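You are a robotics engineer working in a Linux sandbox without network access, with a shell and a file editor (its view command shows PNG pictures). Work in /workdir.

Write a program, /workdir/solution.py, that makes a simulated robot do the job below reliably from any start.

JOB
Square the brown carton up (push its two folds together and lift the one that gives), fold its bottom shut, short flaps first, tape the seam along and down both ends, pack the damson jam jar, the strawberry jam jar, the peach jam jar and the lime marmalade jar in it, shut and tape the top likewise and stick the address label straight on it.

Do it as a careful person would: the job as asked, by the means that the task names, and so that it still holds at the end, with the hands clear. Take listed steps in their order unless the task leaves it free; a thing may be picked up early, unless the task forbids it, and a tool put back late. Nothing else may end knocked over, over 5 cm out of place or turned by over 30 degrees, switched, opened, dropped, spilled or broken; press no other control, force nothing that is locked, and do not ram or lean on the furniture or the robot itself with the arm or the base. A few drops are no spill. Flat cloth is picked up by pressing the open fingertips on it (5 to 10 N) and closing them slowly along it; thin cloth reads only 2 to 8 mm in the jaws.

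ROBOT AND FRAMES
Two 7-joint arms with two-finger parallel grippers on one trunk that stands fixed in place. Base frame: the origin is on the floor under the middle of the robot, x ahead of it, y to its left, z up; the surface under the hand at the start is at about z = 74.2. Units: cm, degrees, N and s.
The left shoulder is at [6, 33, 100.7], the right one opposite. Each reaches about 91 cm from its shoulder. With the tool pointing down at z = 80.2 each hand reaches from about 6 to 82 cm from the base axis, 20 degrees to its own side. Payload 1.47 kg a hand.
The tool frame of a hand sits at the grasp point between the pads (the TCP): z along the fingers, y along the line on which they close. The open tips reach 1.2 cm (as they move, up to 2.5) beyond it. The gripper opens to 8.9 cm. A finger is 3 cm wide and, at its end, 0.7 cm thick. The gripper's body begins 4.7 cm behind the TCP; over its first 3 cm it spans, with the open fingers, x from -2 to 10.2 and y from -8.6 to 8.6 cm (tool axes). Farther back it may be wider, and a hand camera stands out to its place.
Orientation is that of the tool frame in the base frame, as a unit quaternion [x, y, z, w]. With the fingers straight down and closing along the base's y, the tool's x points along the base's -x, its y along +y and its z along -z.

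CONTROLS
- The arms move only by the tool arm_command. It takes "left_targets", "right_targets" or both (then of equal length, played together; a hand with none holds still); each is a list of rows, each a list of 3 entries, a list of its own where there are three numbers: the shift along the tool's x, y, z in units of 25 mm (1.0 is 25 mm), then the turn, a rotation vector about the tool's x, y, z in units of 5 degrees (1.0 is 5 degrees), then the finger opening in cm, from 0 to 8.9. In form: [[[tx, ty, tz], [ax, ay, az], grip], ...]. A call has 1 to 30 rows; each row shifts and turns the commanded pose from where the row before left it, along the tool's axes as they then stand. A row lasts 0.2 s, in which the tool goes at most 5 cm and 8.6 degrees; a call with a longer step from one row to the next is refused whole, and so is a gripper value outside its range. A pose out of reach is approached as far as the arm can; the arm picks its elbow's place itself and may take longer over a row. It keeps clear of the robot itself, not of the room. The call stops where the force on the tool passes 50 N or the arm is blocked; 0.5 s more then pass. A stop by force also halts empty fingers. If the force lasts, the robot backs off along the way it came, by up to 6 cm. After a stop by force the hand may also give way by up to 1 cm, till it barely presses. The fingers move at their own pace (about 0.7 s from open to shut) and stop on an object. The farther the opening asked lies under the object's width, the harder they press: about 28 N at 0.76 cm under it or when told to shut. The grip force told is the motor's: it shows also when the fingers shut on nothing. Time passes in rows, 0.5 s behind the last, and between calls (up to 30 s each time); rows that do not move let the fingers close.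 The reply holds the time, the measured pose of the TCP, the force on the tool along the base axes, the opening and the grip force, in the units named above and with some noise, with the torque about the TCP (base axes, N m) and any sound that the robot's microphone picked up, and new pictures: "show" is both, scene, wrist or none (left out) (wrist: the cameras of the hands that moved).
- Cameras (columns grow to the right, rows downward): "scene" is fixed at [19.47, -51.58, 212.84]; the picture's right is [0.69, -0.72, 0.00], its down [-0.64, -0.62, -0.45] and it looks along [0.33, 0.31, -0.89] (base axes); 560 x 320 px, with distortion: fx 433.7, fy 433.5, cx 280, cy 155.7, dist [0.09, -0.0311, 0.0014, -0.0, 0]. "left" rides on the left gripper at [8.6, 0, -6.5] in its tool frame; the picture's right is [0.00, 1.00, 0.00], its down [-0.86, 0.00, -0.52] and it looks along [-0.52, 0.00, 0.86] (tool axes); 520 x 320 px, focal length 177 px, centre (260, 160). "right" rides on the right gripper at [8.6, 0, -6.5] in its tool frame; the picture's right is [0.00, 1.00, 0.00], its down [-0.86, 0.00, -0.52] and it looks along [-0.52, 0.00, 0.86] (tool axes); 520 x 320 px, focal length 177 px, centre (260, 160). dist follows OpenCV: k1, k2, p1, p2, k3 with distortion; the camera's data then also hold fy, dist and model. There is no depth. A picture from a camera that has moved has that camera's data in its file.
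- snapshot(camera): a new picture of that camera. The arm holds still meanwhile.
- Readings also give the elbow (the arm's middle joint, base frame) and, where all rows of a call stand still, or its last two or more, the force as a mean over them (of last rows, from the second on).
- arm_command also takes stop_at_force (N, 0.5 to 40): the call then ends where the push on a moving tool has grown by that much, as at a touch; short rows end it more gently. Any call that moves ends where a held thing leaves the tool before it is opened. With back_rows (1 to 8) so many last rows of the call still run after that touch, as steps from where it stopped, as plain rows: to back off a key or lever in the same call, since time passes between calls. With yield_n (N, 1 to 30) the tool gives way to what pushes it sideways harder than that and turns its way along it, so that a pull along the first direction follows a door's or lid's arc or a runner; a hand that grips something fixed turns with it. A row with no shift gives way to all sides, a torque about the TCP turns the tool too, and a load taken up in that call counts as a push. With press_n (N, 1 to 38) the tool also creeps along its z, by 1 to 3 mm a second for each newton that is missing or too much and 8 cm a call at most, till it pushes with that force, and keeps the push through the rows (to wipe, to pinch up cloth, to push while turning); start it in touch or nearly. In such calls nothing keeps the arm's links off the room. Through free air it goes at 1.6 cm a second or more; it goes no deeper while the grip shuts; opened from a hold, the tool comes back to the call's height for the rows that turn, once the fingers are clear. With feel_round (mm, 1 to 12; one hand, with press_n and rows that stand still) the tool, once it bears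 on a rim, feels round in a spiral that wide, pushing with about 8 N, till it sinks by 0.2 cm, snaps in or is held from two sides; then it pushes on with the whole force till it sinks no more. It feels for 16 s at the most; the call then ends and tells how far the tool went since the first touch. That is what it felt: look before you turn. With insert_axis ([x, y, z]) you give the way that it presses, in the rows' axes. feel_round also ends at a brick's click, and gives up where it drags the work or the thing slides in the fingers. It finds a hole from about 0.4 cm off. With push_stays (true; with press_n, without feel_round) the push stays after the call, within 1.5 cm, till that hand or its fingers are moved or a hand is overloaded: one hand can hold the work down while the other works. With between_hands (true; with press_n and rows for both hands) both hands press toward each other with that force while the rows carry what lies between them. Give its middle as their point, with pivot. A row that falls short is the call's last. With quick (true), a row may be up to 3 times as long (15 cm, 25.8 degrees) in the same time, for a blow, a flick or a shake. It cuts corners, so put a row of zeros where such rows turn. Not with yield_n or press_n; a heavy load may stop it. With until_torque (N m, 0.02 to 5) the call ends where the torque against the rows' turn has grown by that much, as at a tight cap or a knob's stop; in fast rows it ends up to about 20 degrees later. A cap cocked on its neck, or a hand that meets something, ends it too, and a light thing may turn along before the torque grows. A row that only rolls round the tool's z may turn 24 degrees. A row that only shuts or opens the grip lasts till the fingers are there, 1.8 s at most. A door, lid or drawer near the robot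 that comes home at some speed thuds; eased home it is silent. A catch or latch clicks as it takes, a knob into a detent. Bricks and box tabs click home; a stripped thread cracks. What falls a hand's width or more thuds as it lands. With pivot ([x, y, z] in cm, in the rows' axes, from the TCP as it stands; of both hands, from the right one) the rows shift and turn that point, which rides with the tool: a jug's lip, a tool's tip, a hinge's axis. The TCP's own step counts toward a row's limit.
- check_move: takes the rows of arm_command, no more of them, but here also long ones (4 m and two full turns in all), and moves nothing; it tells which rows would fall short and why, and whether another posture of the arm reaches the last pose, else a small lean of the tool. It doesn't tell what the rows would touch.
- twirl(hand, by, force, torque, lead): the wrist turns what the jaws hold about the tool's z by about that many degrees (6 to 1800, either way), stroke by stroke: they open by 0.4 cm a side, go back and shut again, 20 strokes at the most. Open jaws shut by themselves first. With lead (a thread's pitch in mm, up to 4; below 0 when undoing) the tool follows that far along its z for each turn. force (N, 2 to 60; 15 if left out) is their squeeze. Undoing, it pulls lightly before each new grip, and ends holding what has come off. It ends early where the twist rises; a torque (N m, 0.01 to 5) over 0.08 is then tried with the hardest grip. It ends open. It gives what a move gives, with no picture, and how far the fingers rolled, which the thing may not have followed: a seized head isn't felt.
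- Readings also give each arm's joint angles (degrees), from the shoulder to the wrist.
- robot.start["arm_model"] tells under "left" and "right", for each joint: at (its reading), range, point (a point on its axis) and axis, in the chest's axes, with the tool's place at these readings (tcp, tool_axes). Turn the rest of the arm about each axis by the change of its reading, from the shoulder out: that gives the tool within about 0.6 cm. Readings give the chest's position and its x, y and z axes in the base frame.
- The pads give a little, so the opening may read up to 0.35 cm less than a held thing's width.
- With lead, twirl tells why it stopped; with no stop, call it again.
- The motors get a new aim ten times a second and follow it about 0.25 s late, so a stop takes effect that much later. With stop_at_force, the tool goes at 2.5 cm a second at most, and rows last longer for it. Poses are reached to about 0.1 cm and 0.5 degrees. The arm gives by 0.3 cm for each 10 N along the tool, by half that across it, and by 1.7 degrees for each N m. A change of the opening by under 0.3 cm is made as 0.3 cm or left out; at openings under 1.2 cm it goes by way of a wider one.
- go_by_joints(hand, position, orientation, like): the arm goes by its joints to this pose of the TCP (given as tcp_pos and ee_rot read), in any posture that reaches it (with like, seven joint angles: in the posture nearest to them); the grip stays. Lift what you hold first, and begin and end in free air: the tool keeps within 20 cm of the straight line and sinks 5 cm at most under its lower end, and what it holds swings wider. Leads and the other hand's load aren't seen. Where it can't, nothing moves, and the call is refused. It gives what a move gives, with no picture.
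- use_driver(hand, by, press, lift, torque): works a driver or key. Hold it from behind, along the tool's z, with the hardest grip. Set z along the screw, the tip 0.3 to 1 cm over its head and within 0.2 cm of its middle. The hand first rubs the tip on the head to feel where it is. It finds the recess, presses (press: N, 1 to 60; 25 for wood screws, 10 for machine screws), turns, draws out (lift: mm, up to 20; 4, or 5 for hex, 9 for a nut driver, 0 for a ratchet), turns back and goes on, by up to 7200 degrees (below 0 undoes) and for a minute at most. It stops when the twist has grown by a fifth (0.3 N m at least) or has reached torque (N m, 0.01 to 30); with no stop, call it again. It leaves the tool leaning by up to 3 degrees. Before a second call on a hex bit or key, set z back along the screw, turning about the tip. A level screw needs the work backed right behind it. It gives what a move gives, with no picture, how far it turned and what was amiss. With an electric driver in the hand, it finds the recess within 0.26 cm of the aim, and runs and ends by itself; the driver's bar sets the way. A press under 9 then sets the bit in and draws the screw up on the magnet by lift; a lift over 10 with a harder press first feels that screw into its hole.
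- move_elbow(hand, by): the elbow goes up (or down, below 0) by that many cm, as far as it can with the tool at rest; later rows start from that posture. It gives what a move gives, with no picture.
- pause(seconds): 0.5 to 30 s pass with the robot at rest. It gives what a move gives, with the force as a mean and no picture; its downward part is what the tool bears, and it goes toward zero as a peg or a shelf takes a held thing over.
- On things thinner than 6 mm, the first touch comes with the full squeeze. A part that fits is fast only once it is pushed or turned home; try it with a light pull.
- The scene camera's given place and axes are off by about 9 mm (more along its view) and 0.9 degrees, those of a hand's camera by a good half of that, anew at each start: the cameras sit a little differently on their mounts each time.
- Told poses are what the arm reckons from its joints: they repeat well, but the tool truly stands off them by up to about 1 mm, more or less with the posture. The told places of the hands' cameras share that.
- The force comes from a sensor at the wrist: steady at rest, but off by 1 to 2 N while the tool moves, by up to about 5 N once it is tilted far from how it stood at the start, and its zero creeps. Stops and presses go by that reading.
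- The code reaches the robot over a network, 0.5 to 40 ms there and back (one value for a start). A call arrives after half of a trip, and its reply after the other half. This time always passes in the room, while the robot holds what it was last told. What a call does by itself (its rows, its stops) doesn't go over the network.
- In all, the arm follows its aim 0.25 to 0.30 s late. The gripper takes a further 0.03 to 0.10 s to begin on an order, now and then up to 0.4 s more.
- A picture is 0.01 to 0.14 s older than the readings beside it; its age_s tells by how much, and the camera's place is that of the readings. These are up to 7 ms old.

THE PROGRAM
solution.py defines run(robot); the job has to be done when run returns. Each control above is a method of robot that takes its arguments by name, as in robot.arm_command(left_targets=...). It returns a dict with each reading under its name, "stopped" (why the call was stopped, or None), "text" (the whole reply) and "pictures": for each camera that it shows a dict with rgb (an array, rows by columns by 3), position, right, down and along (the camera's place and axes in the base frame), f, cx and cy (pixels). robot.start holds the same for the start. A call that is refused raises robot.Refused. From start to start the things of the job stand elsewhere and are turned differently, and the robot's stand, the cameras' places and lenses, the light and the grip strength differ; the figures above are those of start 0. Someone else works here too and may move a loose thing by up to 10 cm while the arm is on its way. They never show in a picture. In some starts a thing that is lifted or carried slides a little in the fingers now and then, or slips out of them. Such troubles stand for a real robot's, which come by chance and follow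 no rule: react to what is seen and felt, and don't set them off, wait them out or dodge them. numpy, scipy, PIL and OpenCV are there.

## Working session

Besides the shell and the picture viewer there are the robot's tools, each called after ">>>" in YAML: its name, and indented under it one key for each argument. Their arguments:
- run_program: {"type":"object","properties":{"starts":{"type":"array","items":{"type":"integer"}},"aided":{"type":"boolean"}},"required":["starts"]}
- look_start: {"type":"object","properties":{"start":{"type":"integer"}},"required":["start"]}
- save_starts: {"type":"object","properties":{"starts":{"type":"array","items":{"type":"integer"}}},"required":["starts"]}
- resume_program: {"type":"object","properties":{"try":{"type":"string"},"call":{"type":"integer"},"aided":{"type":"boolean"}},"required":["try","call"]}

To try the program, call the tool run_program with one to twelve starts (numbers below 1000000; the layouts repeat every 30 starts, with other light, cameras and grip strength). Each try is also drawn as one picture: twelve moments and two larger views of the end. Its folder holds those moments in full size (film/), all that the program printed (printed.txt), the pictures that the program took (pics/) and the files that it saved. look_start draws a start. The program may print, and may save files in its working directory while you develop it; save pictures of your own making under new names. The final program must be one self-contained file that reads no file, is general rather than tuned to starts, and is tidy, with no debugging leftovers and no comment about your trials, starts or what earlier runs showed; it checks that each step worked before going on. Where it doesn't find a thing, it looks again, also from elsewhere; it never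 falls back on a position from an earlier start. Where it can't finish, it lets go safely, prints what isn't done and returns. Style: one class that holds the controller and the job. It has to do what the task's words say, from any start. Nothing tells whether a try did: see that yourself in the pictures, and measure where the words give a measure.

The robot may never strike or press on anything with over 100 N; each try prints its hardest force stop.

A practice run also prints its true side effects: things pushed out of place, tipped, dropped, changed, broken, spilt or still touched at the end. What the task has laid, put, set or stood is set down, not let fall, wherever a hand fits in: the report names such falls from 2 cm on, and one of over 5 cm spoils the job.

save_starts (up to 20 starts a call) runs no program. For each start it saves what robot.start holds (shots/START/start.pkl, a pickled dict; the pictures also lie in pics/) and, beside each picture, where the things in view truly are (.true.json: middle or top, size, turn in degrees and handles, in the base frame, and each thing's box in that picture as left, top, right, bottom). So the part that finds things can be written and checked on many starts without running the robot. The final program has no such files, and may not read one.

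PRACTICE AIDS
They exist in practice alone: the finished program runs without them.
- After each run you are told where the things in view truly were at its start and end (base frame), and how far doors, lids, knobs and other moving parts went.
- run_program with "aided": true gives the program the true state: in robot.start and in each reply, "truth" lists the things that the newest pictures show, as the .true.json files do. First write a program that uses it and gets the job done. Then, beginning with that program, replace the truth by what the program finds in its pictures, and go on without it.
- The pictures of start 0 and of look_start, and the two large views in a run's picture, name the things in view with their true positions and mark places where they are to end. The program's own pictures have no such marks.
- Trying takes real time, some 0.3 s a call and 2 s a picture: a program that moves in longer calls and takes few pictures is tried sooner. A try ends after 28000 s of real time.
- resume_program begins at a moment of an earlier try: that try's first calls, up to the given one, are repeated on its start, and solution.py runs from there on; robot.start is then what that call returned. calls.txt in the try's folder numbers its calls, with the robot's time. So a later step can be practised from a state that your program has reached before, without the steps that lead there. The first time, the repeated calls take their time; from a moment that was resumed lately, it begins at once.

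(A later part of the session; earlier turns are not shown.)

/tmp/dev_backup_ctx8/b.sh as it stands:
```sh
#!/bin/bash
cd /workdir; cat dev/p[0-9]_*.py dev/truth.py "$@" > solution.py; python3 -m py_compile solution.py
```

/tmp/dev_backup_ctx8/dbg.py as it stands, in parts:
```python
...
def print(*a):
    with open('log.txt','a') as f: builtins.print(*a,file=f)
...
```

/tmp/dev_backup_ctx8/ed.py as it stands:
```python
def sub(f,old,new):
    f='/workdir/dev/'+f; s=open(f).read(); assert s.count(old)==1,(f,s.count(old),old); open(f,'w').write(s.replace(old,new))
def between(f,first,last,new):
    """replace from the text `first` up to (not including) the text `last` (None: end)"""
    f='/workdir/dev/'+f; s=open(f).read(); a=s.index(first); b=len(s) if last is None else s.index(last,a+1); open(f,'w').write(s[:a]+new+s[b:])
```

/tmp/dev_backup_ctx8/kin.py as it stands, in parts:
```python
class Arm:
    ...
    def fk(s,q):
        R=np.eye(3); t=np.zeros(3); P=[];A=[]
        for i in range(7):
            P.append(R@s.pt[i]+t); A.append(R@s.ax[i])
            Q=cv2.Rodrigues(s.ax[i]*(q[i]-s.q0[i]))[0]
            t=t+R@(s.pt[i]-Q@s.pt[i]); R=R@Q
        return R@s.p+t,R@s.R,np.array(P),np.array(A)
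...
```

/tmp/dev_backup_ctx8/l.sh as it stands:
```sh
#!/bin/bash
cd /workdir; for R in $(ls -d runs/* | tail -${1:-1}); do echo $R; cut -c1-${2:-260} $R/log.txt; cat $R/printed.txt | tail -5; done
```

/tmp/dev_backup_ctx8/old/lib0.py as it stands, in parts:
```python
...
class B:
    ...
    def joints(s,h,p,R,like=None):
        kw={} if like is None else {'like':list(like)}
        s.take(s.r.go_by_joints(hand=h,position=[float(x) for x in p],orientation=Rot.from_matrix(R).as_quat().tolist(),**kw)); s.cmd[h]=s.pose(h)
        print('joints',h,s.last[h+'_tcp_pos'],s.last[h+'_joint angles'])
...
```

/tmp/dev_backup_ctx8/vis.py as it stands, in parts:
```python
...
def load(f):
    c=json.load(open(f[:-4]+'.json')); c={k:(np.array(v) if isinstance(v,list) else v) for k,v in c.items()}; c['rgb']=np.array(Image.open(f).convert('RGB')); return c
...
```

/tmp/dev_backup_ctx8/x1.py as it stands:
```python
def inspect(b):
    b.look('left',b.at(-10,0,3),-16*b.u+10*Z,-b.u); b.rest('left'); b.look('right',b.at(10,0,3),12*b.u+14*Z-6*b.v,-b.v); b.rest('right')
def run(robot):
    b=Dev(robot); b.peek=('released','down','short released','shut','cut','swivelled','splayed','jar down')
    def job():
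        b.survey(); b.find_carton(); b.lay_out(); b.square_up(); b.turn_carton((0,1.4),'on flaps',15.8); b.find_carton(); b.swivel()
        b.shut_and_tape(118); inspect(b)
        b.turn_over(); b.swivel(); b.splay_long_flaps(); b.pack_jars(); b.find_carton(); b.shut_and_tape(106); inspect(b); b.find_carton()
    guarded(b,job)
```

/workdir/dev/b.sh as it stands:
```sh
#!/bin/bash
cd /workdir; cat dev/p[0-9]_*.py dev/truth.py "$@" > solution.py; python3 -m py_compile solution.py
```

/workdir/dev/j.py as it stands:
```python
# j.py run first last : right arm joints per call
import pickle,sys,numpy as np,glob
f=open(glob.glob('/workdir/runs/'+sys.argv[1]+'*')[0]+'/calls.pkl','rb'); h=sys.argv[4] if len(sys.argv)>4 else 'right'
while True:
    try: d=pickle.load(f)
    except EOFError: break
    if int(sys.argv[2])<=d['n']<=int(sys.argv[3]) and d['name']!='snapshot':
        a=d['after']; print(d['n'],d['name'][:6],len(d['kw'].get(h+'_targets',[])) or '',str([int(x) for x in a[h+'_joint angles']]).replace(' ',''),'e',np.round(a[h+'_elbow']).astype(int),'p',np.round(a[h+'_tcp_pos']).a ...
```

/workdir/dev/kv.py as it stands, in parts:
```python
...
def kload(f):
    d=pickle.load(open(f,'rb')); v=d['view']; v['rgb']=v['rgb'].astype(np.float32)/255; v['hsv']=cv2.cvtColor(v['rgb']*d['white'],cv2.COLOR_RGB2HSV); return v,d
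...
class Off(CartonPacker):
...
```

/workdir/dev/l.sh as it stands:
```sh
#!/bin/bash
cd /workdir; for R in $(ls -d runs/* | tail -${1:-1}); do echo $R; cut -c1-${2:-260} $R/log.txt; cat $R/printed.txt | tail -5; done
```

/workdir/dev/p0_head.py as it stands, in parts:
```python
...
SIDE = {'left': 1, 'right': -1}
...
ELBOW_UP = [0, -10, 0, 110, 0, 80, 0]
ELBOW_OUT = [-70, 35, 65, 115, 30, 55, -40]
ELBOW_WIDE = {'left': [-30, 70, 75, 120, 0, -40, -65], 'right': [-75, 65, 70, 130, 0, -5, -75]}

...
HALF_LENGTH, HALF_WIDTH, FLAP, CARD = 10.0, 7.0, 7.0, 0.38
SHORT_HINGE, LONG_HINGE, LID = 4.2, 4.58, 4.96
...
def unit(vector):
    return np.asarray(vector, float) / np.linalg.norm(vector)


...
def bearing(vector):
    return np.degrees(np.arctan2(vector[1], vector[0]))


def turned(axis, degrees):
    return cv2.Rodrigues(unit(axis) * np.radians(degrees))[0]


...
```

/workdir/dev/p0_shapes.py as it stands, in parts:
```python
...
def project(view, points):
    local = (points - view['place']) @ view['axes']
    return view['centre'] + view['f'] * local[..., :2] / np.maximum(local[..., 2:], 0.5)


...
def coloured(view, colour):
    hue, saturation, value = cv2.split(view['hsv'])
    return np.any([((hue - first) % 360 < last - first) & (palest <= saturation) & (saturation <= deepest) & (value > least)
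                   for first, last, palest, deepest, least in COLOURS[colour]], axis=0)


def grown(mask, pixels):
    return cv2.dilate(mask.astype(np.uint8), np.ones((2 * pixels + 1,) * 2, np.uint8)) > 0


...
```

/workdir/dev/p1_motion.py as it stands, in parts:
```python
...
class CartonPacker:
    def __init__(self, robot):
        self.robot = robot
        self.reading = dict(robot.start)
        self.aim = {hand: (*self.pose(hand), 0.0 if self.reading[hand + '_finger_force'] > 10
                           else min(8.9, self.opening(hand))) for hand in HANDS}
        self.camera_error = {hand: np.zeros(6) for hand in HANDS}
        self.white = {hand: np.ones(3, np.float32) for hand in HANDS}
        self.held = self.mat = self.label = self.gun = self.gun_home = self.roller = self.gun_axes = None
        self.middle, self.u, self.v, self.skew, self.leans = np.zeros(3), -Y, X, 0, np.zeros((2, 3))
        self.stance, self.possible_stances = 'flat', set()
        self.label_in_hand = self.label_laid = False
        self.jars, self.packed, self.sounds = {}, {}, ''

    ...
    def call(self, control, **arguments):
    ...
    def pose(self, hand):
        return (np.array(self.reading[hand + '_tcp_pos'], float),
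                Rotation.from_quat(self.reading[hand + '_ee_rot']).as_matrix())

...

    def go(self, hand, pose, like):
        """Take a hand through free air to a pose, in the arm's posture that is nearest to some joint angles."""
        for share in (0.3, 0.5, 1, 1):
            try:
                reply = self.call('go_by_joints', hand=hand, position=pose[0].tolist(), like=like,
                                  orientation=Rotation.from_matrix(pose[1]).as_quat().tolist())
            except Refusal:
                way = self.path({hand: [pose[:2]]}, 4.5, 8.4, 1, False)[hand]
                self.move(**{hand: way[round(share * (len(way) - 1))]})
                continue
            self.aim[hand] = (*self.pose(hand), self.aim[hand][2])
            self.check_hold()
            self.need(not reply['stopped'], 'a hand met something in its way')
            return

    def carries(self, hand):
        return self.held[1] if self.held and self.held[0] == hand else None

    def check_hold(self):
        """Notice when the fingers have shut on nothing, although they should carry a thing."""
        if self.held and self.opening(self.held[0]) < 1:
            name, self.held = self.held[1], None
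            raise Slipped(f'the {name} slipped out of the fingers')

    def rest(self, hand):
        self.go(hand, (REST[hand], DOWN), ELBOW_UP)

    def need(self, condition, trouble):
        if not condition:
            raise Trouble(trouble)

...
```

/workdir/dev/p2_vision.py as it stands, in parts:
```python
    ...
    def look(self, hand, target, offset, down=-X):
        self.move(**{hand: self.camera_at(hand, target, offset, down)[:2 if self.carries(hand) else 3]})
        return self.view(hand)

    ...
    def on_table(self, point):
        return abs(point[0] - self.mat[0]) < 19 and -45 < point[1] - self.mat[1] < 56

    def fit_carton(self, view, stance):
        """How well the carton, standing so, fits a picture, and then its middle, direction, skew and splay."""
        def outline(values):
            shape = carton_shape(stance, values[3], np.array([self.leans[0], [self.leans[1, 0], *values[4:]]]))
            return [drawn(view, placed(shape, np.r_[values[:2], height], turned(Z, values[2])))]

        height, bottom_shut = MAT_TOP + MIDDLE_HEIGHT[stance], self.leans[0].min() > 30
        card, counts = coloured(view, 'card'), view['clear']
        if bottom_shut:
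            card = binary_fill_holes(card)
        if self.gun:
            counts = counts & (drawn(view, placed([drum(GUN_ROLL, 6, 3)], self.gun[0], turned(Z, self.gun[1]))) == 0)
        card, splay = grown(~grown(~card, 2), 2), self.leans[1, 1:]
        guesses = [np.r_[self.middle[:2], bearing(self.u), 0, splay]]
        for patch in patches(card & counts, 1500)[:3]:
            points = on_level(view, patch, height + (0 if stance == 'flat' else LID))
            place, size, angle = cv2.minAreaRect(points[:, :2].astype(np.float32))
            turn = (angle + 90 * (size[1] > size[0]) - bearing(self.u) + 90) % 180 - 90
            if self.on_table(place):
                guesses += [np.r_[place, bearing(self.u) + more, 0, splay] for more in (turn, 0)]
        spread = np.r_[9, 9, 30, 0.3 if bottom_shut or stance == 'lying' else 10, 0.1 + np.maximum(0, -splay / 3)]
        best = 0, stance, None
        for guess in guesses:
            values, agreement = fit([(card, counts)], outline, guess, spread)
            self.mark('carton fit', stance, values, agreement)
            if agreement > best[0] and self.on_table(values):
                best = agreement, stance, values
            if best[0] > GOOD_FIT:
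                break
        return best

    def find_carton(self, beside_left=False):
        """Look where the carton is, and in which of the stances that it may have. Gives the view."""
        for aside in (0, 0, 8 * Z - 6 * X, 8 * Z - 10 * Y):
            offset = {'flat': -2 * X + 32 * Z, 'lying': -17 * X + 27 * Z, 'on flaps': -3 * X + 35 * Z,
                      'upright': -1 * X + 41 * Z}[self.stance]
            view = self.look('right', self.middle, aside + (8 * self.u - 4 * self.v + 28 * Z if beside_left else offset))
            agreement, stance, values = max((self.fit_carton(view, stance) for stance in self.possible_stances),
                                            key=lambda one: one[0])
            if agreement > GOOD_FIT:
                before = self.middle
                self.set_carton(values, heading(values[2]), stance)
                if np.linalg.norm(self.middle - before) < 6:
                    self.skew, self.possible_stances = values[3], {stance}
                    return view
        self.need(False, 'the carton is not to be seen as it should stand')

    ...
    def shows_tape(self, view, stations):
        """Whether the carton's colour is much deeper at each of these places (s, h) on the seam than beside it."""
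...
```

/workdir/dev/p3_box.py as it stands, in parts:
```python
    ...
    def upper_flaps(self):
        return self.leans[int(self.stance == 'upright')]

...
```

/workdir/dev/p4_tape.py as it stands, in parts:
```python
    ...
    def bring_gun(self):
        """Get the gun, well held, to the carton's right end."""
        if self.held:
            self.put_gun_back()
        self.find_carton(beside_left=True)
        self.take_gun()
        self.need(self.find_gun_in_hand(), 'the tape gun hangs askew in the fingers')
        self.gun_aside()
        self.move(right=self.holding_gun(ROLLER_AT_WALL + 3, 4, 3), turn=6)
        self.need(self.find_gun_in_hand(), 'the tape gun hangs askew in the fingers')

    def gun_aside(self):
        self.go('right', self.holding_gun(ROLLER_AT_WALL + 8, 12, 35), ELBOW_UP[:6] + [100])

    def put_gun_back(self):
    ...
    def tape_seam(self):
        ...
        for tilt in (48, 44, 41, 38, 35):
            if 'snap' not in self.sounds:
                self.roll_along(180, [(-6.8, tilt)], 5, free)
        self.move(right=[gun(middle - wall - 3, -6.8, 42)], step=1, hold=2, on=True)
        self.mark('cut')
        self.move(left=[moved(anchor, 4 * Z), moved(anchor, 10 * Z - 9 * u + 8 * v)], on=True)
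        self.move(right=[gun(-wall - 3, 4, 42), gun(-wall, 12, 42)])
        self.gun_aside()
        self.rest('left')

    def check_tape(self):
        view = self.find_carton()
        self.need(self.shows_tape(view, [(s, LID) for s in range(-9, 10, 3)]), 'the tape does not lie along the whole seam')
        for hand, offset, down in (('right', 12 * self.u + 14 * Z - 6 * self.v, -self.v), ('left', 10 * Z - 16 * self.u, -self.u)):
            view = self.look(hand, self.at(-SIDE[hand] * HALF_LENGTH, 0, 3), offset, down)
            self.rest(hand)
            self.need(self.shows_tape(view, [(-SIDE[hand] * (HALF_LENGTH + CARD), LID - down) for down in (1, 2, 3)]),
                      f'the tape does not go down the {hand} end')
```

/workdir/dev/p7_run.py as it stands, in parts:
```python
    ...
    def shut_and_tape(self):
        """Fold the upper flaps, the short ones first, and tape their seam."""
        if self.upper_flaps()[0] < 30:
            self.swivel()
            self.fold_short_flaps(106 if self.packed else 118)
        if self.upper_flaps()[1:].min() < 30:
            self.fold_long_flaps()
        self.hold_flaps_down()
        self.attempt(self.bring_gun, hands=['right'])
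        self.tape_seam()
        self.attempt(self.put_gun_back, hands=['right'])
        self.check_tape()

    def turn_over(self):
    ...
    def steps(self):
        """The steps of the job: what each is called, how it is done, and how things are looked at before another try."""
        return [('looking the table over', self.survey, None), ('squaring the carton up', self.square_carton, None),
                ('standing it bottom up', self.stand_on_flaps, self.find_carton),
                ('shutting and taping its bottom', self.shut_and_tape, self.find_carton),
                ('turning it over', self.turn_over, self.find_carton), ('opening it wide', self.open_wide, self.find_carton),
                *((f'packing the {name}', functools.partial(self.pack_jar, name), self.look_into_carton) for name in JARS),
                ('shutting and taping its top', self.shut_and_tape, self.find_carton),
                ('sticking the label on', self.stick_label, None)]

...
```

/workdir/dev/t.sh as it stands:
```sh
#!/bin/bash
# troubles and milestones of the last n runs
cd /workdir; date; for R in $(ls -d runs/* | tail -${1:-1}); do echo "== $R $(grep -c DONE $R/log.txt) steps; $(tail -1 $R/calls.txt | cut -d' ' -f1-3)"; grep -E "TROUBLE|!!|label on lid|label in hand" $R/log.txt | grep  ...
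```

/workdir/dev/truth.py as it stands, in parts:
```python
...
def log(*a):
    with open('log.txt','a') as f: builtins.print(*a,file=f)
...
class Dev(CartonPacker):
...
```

```bash
cd /workdir && python3 - <<'E'
exec(open('dev/kv.py').read()); exec(open('dev/kin.py').read())
st=pickle.load(open('shots/12/start.pkl','rb')); A=Arm(st['arm_model']['right'],np.array(st['chest position']),np.array(st['chest axes']))
print(st['arm_model']['right']['tool_axes'],st['arm_model']['right']['at'],st['chest axes'])
def dev(a,b):
    P=np.array([A.fk(np.radians(q))[0] for q in np.linspace(a,b,21)]); L=np.linspace(P[0],P[-1],21); d=unit(P[-1]-P[0]); off=(P-P[0])-np.outer((P-P[0])@d,d)
    print('dev same-t %.1f  line %.1f sink %.1f'%(np.linalg.norm(P-L,axis=1).max(),np.linalg.norm(off,axis=1).max(),min(P[0,2],P[-1,2])-P[:,2].min()),'mid',P[10].round())
T=[-9,0,11,102,30,30,96]
for a in ([33,-15,17,106,143,-45,0],[36,-12,0,100,155,-40,-20],[-67,16,145,123,107,-57,39],[39,-14,4,108,137,-40,2],[26,-17,29,119,135,-38,15],[8,-47,31,140,13,26,137]): 
    dev(a,T); m=(np.array(a)+T)/2; dev(a,m); dev(m,T); print()
dev([-40,38,13,62,-3,72,-30],[22,5,-28,97,42,30,86])
E
```

```text
[[-1.0, 0.0001, -0.0006], [0.0001, 1.0, 0.0007], [0.0006, 0.0007, -1.0]] [81.06, -29.02, -49.79, 125.64, -22.52, 75.17, -138.87] [[1.0, -0.0002, 0.0], [0.0002, 1.0, 0.0], [0.0, 0.0, 1.0]]
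dev same-t 14.5  line 13.9 sink 0.0 mid [ 64. -16. 132.]
dev same-t 3.3  line 0.5 sink 0.0 mid [ 57. -12. 128.]
dev same-t 4.4  line 2.9 sink 0.0 mid [ 69. -19. 130.]

dev same-t 14.2  line 12.8 sink 0.0 mid [ 67. -22. 133.]
dev same-t 3.8  line 1.3 sink 0.0 mid [ 61. -20. 128.]
dev same-t 4.3  line 2.4 sink 0.0 mid [ 70. -23. 130.]

dev same-t 14.1  line 14.1 sink 0.0 mid [ 63.  -4. 116.]
dev same-t 3.2  line 2.9 sink 0.0 mid [ 53.   0. 114.]
dev same-t 4.1  line 3.5 sink 0.0 mid [ 69. -13. 119.]

dev same-t 13.0  line 12.4 sink 0.0 mid [ 65. -18. 131.]
dev same-t 3.0  line 0.5 sink 0.0 mid [ 59. -17. 127.]
dev same-t 3.9  line 2.3 sink 0.0 mid [ 69. -21. 129.]

dev same-t 13.2  line 12.7 sink 0.0 mid [ 63. -12. 127.]
dev same-t 2.8  line 1.3 sink 0.0 mid [ 55.  -8. 122.]
dev same-t 3.8  line 3.0 sink 0.0 mid [ 68. -17. 126.]

dev same-t 5.6  line 4.8 sink 0.0 mid [ 55. -11. 123.]
dev same-t 1.4  line 1.2 sink 0.0 mid [ 47.  -6. 122.]
dev same-t 1.4  line 1.3 sink 0.0 mid [ 63. -18. 123.]

dev same-t 6.9  line 5.4 sink 0.0 mid [ 74. -47. 110.]
```

```bash
cd /workdir && cat dev/kin.py > dev/x3.py && cat >> dev/x3.py <<'E'

def run(robot):
    b=Dev(robot); A=Arm(robot.start['arm_model']['right'],np.array(robot.start['chest position']),np.array(robot.start['chest axes']))
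    def now(): return np.array(b.reading['right_joint angles'])
    def to(q,like=None):
        p,R,_,_=A.fk(np.radians(q)); q0=now()
        try:
            b.call('go_by_joints',hand='right',position=p.tolist(),orientation=Rotation.from_matrix(R).as_quat().tolist(),**({} if like=='no' else dict(like=list(map(float,q if like is None else like))))); log('ok',q0.round(),'->',np.round(q),like,'got',now().round()); return True
        except Refusal: log('REFUSED',q0.round(),'->',np.round(q),like); return False
    def walk(q,n=4):
        for f in np.linspace(now(),q,n+1)[1:]: to(f)
    b.rest('left'); b.rest('right')
    T=[-9,0,11,102,30,30,96]; U=[0,-10,0,110,0,80,100]
    for F in ([33,-15,17,106,143,-45,0],[-67,16,145,123,107,-57,39]):
        walk(T,1); log('--- walk to flipped'); walk(F); log('--- direct')
        if to(T,U): walk(F)
        if to(T): walk(F)
        if to([0,-10,0,110,0,80,0]): walk(F)
        log('--- half'); walk(T,2)
    log('--- 80'); walk([-40,38,13,62,-3,72,-30],2); to([22,5,-28,97,42,30,86],U)
E
dev/b.sh dev/x3.py
```

```text
(no output)
```

>>> run_program:
  starts: [72]
  aided: true

```text
start 72: the program ran to its end; ended at 91 s after 49 calls; force stops 0; side effects: none; picture: runs/064_start72/film.png
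truly, at the start (base frame, cm): brown carton middle [60.9, -15.5, 74.4], turned -66.0 degrees; damson jam jar middle [54.4, 24.7, 77.1], turned -80.0 degrees; brown carton inside top [57.3, -17.1, 81.5], turned -66.0 degrees; strawberry jam jar middle [55.7, 6.3, 77.1], turned 39.0 degrees; peach jam jar middle [66.1, 25.8, 77.1], turned 80.0 degrees; lime marmalade jar middle [58.2, 15.3, 77.1], turned -108.0 degrees; address label middle [74.0, 12.6, 81.5], turned -83.0 degrees; brown carton left bottom flap middle [52.6, -15.9, 75.0], turned to 0.0 degrees (shut 90.0, open 0.0); brown carton front bottom flap middle [53.5, -18.8, 74.4], turned to 0.0 degrees (shut 90.0, open 0.0); brown carton left wall middle [59.7, -12.7, 75.0], turned to 2.0 degrees (shut 90.0, open 0.0); brown carton back bottom flap middle [59.2, -31.5, 75.3], turned to 0.0 degrees (shut 90.0, open 0.0); brown carton left top flap middle [66.7, -9.5, 75.0], turned to 0.0 degrees (shut 90.0, open 0.0); brown carton back wall middle [66.6, -28.2, 75.3], turned to 178.0 degrees (shut 90.0, open 0.0); brown carton front top flap middle [68.3, -12.1, 74.4], turned to 0.0 degrees (shut 90.0, open 0.0); brown carton back top flap middle [74.0, -24.9, 75.3], turned to 0.0 degrees (shut 90.0, open 0.0); label feeder middle [76.6, 12.9, 77.7], turned -83.0 degrees
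truly, at the end (base frame, cm): brown carton middle [60.9, -15.5, 74.4], turned -66.0 degrees; damson jam jar middle [54.4, 24.7, 77.1], turned -80.0 degrees; brown carton inside top [57.3, -17.1, 81.5], turned -66.0 degrees; strawberry jam jar middle [55.7, 6.3, 77.1], turned 39.0 degrees; peach jam jar middle [66.1, 25.8, 77.1], turned 80.0 degrees; lime marmalade jar middle [58.2, 15.3, 77.1], turned -108.0 degrees; address label middle [74.0, 12.6, 81.5], turned -83.0 degrees
truly, parts that move: brown carton left bottom flap turns from 90 (shut) to 0 (open) degrees: 0 at the start, 0 to 0 on the way, 0 at the end; brown carton front bottom flap turns from 90 (shut) to 0 (open) degrees: 0 at the start, 0 to 0 on the way, 0 at the end; brown carton left wall turns from 90 (shut) to 0 (open) degrees: 2 at the start, 2 to 2 on the way, 2 at the end; brown carton back bottom flap turns from 90 (shut) to 0 (open) degrees: 0 at the start, 0 to 0 on the way, 0 at the end; brown carton left top flap turns from 90 (shut) to 0 (open) degrees: 0 at the start, 0 to 0 on the way, 0 at the end; brown carton back wall turns from 90 (shut) to 0 (open) degrees: 178 at the start, 178 to 178 on the way, 178 at the end; brown carton front top flap turns from 90 (shut) to 0 (open) degrees: 0 at the start, 0 to 0 on the way, 0 at the end; brown carton back top flap turns from 90 (shut) to 0 (open) degrees: 0 at the start, 0 to 0 on the way, 0 at the end
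```

```bash
cd /workdir && dev/l.sh 1 250 | grep -v '!!' | sed -E 's/\. +/,/g; s/\[ +/[/g; s/\.\]/]/g; s/\.-/,-/g'
```

```text
runs/064_start72
ok [-3,-13,-1,102,-0,91,-4] -> [-9,0,11,102,30,30,96] None got [-4,0,6,102,30,30,96]
--- walk to flipped
ok [-4,0,6,102,30,30,96] -> [5,-4,9,103,58,11,72] None got [3,-4,11,103,58,11,72]
ok [3,-4,11,103,58,11,72] -> [15,-8,11,104,86,-7,48] None got [12,-8,13,104,89,-7,46]
ok [12,-8,13,104,89,-7,46] -> [24,-11,14,105,115,-26,24] None got [25,-11,13,105,114,-26,24]
ok [25,-11,13,105,114,-26,24] -> [33,-15,17,106,143,-45,0] None got [34,-15,16,106,142,-45,1]
--- direct
ok [34,-15,16,106,142,-45,1] -> [-9   0  11 102  30  30  96] [0, -10, 0, 110, 0, 80, 100] got [4,-0,-2,102,30,30,96]
ok [4,-0,-2,102,30,30,96] -> [11,-4,2,103,58,11,72] None got [11,-4,3,103,59,11,71]
ok [11,-4,3,103,59,11,71] -> [19,-8,7,104,86,-8,48] None got [20,-8,6,104,85,-8,49]
ok [20,-8,6,104,85,-8,49] -> [26,-11,12,105,115,-26,24] None got [30,-11,9,106,112,-27,26]
ok [30,-11,9,106,112,-27,26] -> [33,-15,17,106,143,-45,0] None got [34,-15,17,106,142,-45,1]
ok [34,-15,17,106,142,-45,1] -> [-9   0  11 102  30  30  96] None got [-3,0,5,102,31,30,95]
ok [-3,0,5,102,31,30,95] -> [6,-4,8,103,59,11,72] None got [4,-4,10,103,58,11,73]
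ok [4,-4,10,103,58,11,73] -> [15,-8,11,104,87,-8,48] None got [13,-8,13,104,86,-8,48]
ok [13,-8,13,104,86,-8,48] -> [24,-11,14,105,115,-26,24] None got [25,-11,13,105,114,-26,25]
ok [25,-11,13,105,114,-26,25] -> [33,-15,17,106,143,-45,0] None got [36,-15,15,106,142,-45,2]
ok [36,-15,15,106,142,-45,2] -> [0 -10   0 110   0  80   0] None got [0,-10,-0,110,0,80,-0]
ok [0,-10,-0,110,0,80,-0] -> [8,-11,4,109,36,49,-0] None got [9,-11,3,109,35,49,0]
ok [9,-11,3,109,35,49,0] -> [17,-13,8,108,72,18,-0] None got [18,-12,7,108,71,17,1]
ok [18,-12,7,108,71,17,1] -> [25,-14,13,107,107,-14,-0] None got [27,-14,11,108,104,-14,3]
ok [27,-14,11,108,104,-14,3] -> [33,-15,17,106,143,-45,0] None got [36,-15,15,106,142,-46,1]
--- half
ok [36,-15,15,106,142,-46,1] -> [14,-7,13,104,86,-8,49] None got [17,-7,10,103,90,-8,44]
ok [17,-7,10,103,90,-8,44] -> [-9,0,11,102,30,30,96] None got [-1,0,2,102,31,30,96]
ok [-1,0,2,102,31,30,96] -> [-9,0,11,102,30,30,96] None got [-0,0,2,102,31,30,96]
--- walk to flipped
ok [-0,0,2,102,31,30,96] -> [-17,4,38,107,50,8,81] None got [-17,4,38,107,50,8,81]
ok [-17,4,38,107,50,8,81] -> [-34,8,74,112,69,-14,67] None got [-36,9,77,112,69,-15,66]
ok [-36,9,77,112,69,-15,66] -> [-50,12,109,118,88,-35,53] None got [-47,14,107,118,87,-37,53]
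ok [-47,14,107,118,87,-37,53] -> [-67,16,145,123,107,-57,39] None got [-62,18,141,124,105,-59,40]
--- direct
ok [-62,18,141,124,105,-59,40] -> [-9   0  11 102  30  30  96] [0, -10, 0, 110, 0, 80, 100] got [-9,0,11,102,30,30,96]
ok [-9,0,11,102,30,30,96] -> [-24,4,45,107,49,8,82] None got [-21,4,42,107,49,8,82]
ok [-21,4,42,107,49,8,82] -> [-38,8,78,112,68,-13,68] None got [-36,7,76,112,69,-13,68]
ok [-36,7,76,112,69,-13,68] -> [-53,12,112,118,88,-35,53] None got [-49,14,109,118,86,-37,53]
ok [-49,14,109,118,86,-37,53] -> [-67,16,145,123,107,-57,39] None got [-62,17,141,123,106,-59,40]
ok [-62,17,141,123,106,-59,40] -> [-9   0  11 102  30  30  96] None got [-34,-0,36,102,30,30,96]
ok [-34,-0,36,102,30,30,96] -> [-43,4,63,107,49,8,82] None got [-44,4,65,108,49,8,82]
ok [-44,4,65,108,49,8,82] -> [-51,8,91,113,69,-14,68] None got [-51,8,91,113,68,-14,68]
ok [-51,8,91,113,68,-14,68] -> [-59,12,118,118,88,-35,53] None got [-55,14,115,118,85,-37,54]
ok [-55,14,115,118,85,-37,54] -> [-67,16,145,123,107,-57,39] None got [-61,17,141,123,105,-59,40]
ok [-61,17,141,123,105,-59,40] -> [0 -10   0 110   0  80   0] None got [-1,-10,1,110,0,80,-0]
ok [-1,-10,1,110,0,80,-0] -> [-18,-3,37,113,27,46,10] None got [-14,-3,33,113,26,46,10]
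ok [-14,-3,33,113,26,46,10] -> [-34,3,73,116,54,12,19] None got [-30,3,69,116,54,12,19]
ok [-30,3,69,116,54,12,19] -> [-50,10,109,120,80,-23,29] None got [-48,11,107,119,81,-24,27]
ok [-48,11,107,119,81,-24,27] -> [-67,16,145,123,107,-57,39] None got [-62,17,141,123,105,-58,40]
--- half
ok [-62,17,141,123,105,-58,40] -> [-36,9,76,113,68,-14,68] None got [-37,9,78,113,68,-15,67]
ok [-37,9,78,113,68,-15,67] -> [-9,0,11,102,30,30,96] None got [-35,-0,37,102,30,30,96]
--- 80
ok [-35,-0,37,102,30,30,96] -> [-38,19,25,82,14,51,33] None got [-39,19,27,82,13,51,34]
ok [-39,19,27,82,13,51,34] -> [-40,38,13,62,-3,72,-30] None got [-40,38,13,62,-3,72,-30]
ok [-40,38,13,62,-3,72,-30] -> [22   5 -28  97  42  30  86] [0, -10, 0, 110, 0, 80, 100] got [23,5,-30,97,42,30,86]
```

```bash
cd /workdir
python3 - <<'E'
exec(open('/workdir/dev/ed.py').read())
between('p1_motion.py',"    def go(self","    def carries",'''    def posed(self, hand, angles):
        """The pose that a hand has at some joint angles."""
        model = self.arms[hand]
        position, axes = np.array(model['tcp']), np.array(model['tool_axes']).T
        for angle, at, point, axis in reversed(list(zip(angles, model['at'], model['point'], model['axis']))):
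            turn = turned(axis, angle - at)
            position, axes = point + turn @ (position - point), turn @ axes
        return position + self.reading['chest position'], axes

    def go(self, hand, pose, like, splits=2):
        """Take a hand through free air to a pose, in the arm's posture that is nearest to some joint angles.

        Where the robot finds no way there, the arm goes half of the way to these angles first.
        """
        try:
            reply = self.call('go_by_joints', hand=hand, position=pose[0].tolist(), like=[float(angle) for angle in like],
                              orientation=Rotation.from_matrix(pose[1]).as_quat().tolist())
        except Refusal:
            if not splits:
                raise
            half = np.add(self.reading[hand + '_joint angles'], like) / 2
            position, axes = self.posed(hand, half)
            position[2] = max(position[2], min(self.pose(hand)[0][2], pose[0][2]))
            self.go(hand, (position, axes), half, splits - 1)
            return self.go(hand, pose, like, splits - 1)
        self.aim[hand] = (*self.pose(hand), self.aim[hand][2])
        self.check_hold()
        self.need(not reply['stopped'], 'a hand met something in its way')

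''')
sub('p1_motion.py',"        self.reading = dict(robot.start)\n","        self.reading = dict(robot.start)\n        self.arms = robot.start.get('arm_model')\n")
sub('p0_head.py',"ELBOW_OUT = [-70, 35, 65, 115, 30, 55, -40]","ELBOW_OUT = [-70, 35, 65, 115, 30, 55, -40]\nWRIST_ROLLED = [0, 0, 0, 102, 32, 30, 96]")
sub('p4_tape.py',"ELBOW_UP[:6] + [100]","WRIST_ROLLED")
sub('p4_tape.py',"""        self.gun_aside()
        self.rest('left')

    def check_tape(self):
        view = self.find_carton()
        self.need(self.shows_tape(view, [(s, LID) for s in range(-9, 10, 3)]), 'the tape does not lie along the whole seam')
""","""        self.rest('left')
        self.gun_aside()

    def is_taped(self):
        \"\"\"Look whether tape lies along the whole seam and down both ends.\"\"\"
        if not self.shows_tape(self.find_carton(), [(s, LID) for s in range(-9, 10, 3)]):
            return False
""")
sub('p4_tape.py',"""            self.need(self.shows_tape(view, [(-SIDE[hand] * (HALF_LENGTH + CARD), LID - down) for down in (1, 2, 3)]),
                      f'the tape does not go down the {hand} end')
""","""            if not self.shows_tape(view, [(-SIDE[hand] * (HALF_LENGTH + CARD), LID - depth) for depth in (1, 2, 3)]):
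                return False
        return True
""")
sub('p7_run.py',"""        if self.upper_flaps()[0] < 30:
""","""        if self.upper_flaps().min() == 90 and self.is_taped():
            return
        if self.upper_flaps()[0] < 30:
""")
sub('p7_run.py',"""        self.check_tape()
""","""        self.need(self.is_taped(), 'the tape does not lie along the seam and down both ends')

    def look_without_gun(self):
        if self.held:
            self.put_gun_back()
        self.find_carton()
""")
sub('p7_run.py',"its bottom', self.shut_and_tape, self.find_carton","its bottom', self.shut_and_tape, self.look_without_gun")
sub('p7_run.py',"its top', self.shut_and_tape, self.find_carton","its top', self.shut_and_tape, self.look_without_gun")
sub('p2_vision.py',"""        card, counts = coloured(view, 'card'), view['clear']
        if bottom_shut:
            card = binary_fill_holes(card)
""","""        card = grown(~grown(~coloured(view, 'card'), 1), 1)
        card = ~grown(~grown(card, 3), 3)
        counts = view['clear'] & (card | ~binary_fill_holes(card))
""")
sub('p2_vision.py',"        card, splay = grown(~grown(~card, 2), 2), self.leans[1, 1:]\n","        splay = self.leans[1, 1:]\n")
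sub('p2_vision.py',"            if self.on_table(place):\n                guesses","            if self.near_mat(place):\n                guesses")
sub('p2_vision.py',"agreement > best[0] and self.on_table(values)","agreement > best[0] and self.near_mat(values)")
sub('p2_vision.py',"    def fit_carton(","""    def near_mat(self, point):
        return abs(point[0] - self.mat[0]) < 18 and abs(point[1] - self.mat[1]) < 28

    def fit_carton(""")
sub('p2_vision.py',"""            view = self.look('right', self.middle, aside + (8 * self.u - 4 * self.v + 28 * Z if beside_left else offset))
""","""            offset, down = (8 * self.u - 4 * self.v + 28 * Z, -self.v) if beside_left else (offset, -X)
            view = self.look('right', self.middle, offset + aside, down)
""")
E
cat > dev/refit.py <<'E'
# refit.py globs : rerun fit_carton on saved views against truth
exec(open('/workdir/dev/kv.py').read())
from multiprocessing import Pool
def one(f):
    v,d=kload(f); o=Off(d); o.mark=lambda *a:0; T=d['truth']
    if d['mat'] is None or np.ndim(o.leans)!=2: return
    c=project(v,o.middle); dist=np.linalg.norm(v['place']-o.middle)
    if abs(c[0]-260)>25 or abs(c[1]-113)>25 or dist<26: return
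    a,st,val=o.fit_carton(v,o.stance); err=''
    if val is not None and 'left wall' in T and 'right wall' in T and st!='flat':
        l,q=np.array(T['left wall']['centre']),np.array(T['right wall']['centre']); err=np.r_[val[:2]-((l+q)/2)[:2],(val[2]-bearing(q-l)+90)%180-90].round(1)
    return f[5:],st,round(a,2),err,None if val is None else val[3:].round()
for r in Pool(2).map(one,sorted(sum([glob.glob(g+'/k*right.pkl') for g in sys.argv[1:]],[]))):
    if r: print(*r)
E
python3 dev/refit.py 'runs/063*' | sed 's/_right.pkl//' | awk '{print}' | cut -c1-80
```

```text
063_start61/k019 flat 0.97  [0. 0. 0.]
063_start61/k025 flat 0.97  [0. 0. 0.]
063_start61/k043 lying 0.98 [-0.   0.2  0.3] [ 0. -0. -0.]
063_start61/k058 on flaps 0.93 [0.2 0.2 0.1] [2. 0. 0.]
063_start61/k060 on flaps 0.94 [ 0.2  0.2 -0.3] [2. 0. 0.]
063_start61/k062 on flaps 0.96 [0.4 0.1 0.3] [ 0. -0. -0.]
063_start61/k064 on flaps 0.94 [ 0.1  0.2 -0.2] [-1.  0.  0.]
063_start61/k072 on flaps 0.94 [0.2 0.1 0.2] [ 1. -0.  0.]
063_start61/k074 on flaps 0.93 [ 0.2  0.1 -0.3] [2. 0. 0.]
063_start61/k076 on flaps 0.97 [ 0.3  0.  -0.3] [ 0.  0. -0.]
063_start61/k078 on flaps 0.94 [ 0.1  0.2 -0.2] [-0. -0.  0.]
063_start61/k086 on flaps 0.93 [ 0.2  0.2 -0. ] [2. 0. 0.]
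063_start61/k088 on flaps 0.94 [ 0.2  0.1 -0. ] [1. 0. 0.]
063_start61/k090 on flaps 0.95 [0.4 0.1 0.4] [ 1. -0. -0.]
063_start61/k092 on flaps 0.94 [ 0.1  0.2 -0.2] [-0. -0.  0.]
063_start66/k019 flat 0.96  [0. 0. 0.]
063_start66/k026 flat 0.96  [0. 0. 0.]
063_start66/k044 lying 0.95 [-0.   0.1  0.2] [-0. -0.  0.]
063_start66/k059 on flaps 0.96 [-0.  -0.  -0.2] [-0.  0.  0.]
063_start66/k066 on flaps 0.96 [-0.  -0.   0.2] [-6.  0.  0.]
063_start66/k094 on flaps 0.96 [-0.2  0.  -0.1] [-1.  0.  0.]
063_start66/k174 on flaps 0.97 [-0.1 -0.  -0.6] [-1.  0.  0.]
063_start66/k182 on flaps 0.97 [-0.1 -0.  -0.6] [-1.  0.  0.]
063_start66/k203 on flaps 0.97 [-0.2 -0.1 -0.4] [-0.  0.  0.]
063_start66/k220 lying 0.96 [-0. -0. -0.] [ 0. -0.  0.]
063_start66/k235 upright 0.95 [-0.1 -0.   0.5] [-0.  0.  0.]
063_start66/k242 upright 0.97 [-0.1 -0.  -0.1] [1. 0. 0.]
063_start66/k254 upright 0.95 [-0.2 -0.1 -0.1] [  0. -33. -28.]
063_start66/k268 upright 0.96 [-0.3 -0.1  0.1] [  0. -33. -29.]
063_start66/k297 upright 0.96 [-0.1 -0.1  0. ] [  0. -34. -27.]
063_start66/k311 upright 0.95 [-0.1 -0.  -0.1] [ -0. -38. -28.]
063_start66/k340 upright 0.96 [-0.2 -0.1  0.1] [  0. -32. -28.]
063_start66/k369 upright 0.97 [-0.3 -0.   0.6] [ 0. 90. 90.]
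063_start66/k461 upright 0.97 [-0.2 -0.   0. ] [ 0. 90. 90.]
063_start66/k478 upright 0.97 [-0.2 -0.1  0.5] [-0. 90. 90.]
063_start72/k019 flat 0.96  [0. 0. 0.]
063_start72/k025 flat 0.96  [0. 0. 0.]
063_start72/k031 flat 0.96  [0. 0. 0.]
063_start72/k037 flat 0.96  [0. 0. 0.]
063_start72/k055 lying 0.96 [0.1 0.2 0.2] [0. 0. 0.]
063_start72/k070 on flaps 0.95 [ 0.   0.1 -0.1] [-1. -0.  0.]
063_start72/k077 on flaps 0.98 [0.1 0.1 0.2] [-11.  -0.   0.]
063_start72/k106 on flaps 0.96 [-0.1  0.1  0. ] [-1.  0.  0.]
063_start72/k206 on flaps 0.77  [-2.  0.  0.]
063_start72/k208 on flaps 0.77  [-2.  0.  0.]
063_start72/k210 on flaps 0.81  [-1.  0.  0.]
063_start72/k212 on flaps 0.77  [ 2.  0. -0.]
063_start72/k218 on flaps 0.77  [-2.  0.  0.]
063_start72/k220 on flaps 0.77  [-2.  0.  0.]
063_start72/k222 on flaps 0.82  [-1.  0.  0.]
063_start72/k224 on flaps 0.77  [ 2.  0. -0.]
063_start80/k019 flat 0.97  [0. 0. 0.]
063_start80/k025 flat 0.97  [0. 0. 0.]
063_start80/k043 lying 0.96 [0.2 0.2 0.3] [ 0. -0.  0.]
063_start80/k058 on flaps 0.97 [ 0.1  0.1 -0.3] [0. 0. 0.]
063_start80/k065 on flaps 0.98 [0.1 0.  0.1] [-7.  0.  0.]
063_start80/k094 on flaps 0.98 [-0.   0.1  0.3] [-0.  0.  0.]
063_start80/k180 on flaps 0.77  [-0.  0.  0.]
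063_start80/k182 on flaps 0.77  [3. 0. 0.]
063_start80/k184 on flaps 0.79  [-1.  0.  0.]
063_start80/k191 on flaps 0.76  [-1.  0.  0.]
063_start80/k193 on flaps 0.75  [-2.  0.  0.]
063_start80/k195 on flaps 0.82  [-1.  0.  0.]
```

```bash
cd /workdir && ls dev && wc -l dev/p*.py && cat dev/b.sh dev/x1.py dev/t.sh dev/s.sh dev/l.sh
```

```text
b.sh
cal.py
core.py
dbg.py
dry.py
dryjob.py
ed.py
fitik.py
flap.py
gun.py
j.py
kin.py
kv.py
l.sh
m.sh
mats.pkl
mont.py
old
p0_head.py
p0_shapes.py
p1_motion.py
p2_vision.py
p3_box.py
p4_tape.py
p5_jars.py
p6_label.py
p7_run.py
r.sh
refit.py
s.sh
shots.py
study.py
study2.py
study3.py
t.sh
truth.py
vis.py
x1.py
x2.py
x3.py
  134 dev/p0_head.py
  163 dev/p0_shapes.py
  177 dev/p1_motion.py
  256 dev/p2_vision.py
  343 dev/p3_box.py
  154 dev/p4_tape.py
  110 dev/p5_jars.py
   96 dev/p6_label.py
   96 dev/p7_run.py
 1529 total
#!/bin/bash
cd /workdir; cat dev/p[0-9]_*.py dev/truth.py "$@" > solution.py; python3 -m py_compile solution.py
def run(robot):
    b=Dev(robot); b.peek=('released','down','short released','shut','cut','swivelled','splayed','jar down','laid','let go')
    b.do_job(); b.state()
#!/bin/bash
# troubles and milestones of the last n runs
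cd /workdir; date; for R in $(ls -d runs/* | tail -${1:-1}); do echo "== $R $(grep -c DONE $R/log.txt) steps; $(tail -1 $R/calls.txt | cut -d' ' -f1-3)"; grep -E "TROUBLE|!!|label on lid|label in hand" $R/log.txt | grep -v "row 1'\]" | sed -E 's/ L\[.*//; s/; the commanded pose is now the measured one//' | cut -c1-${2:-200}; tail -4 $R/printed.txt | cut -c1-250; done
#!/bin/bash
# short log of the last n runs
cd /workdir; date; dev/l.sh ${1:-1} 400 | grep -vE "fit [a-z]|label fit|gun fit| roll |calibrated" | sed -E 's/ \[[-0-9,]+\]//g' | cut -c1-${2:-170}
#!/bin/bash
cd /workdir; for R in $(ls -d runs/* | tail -${1:-1}); do echo $R; cut -c1-${2:-260} $R/log.txt; cat $R/printed.txt | tail -5; done
```

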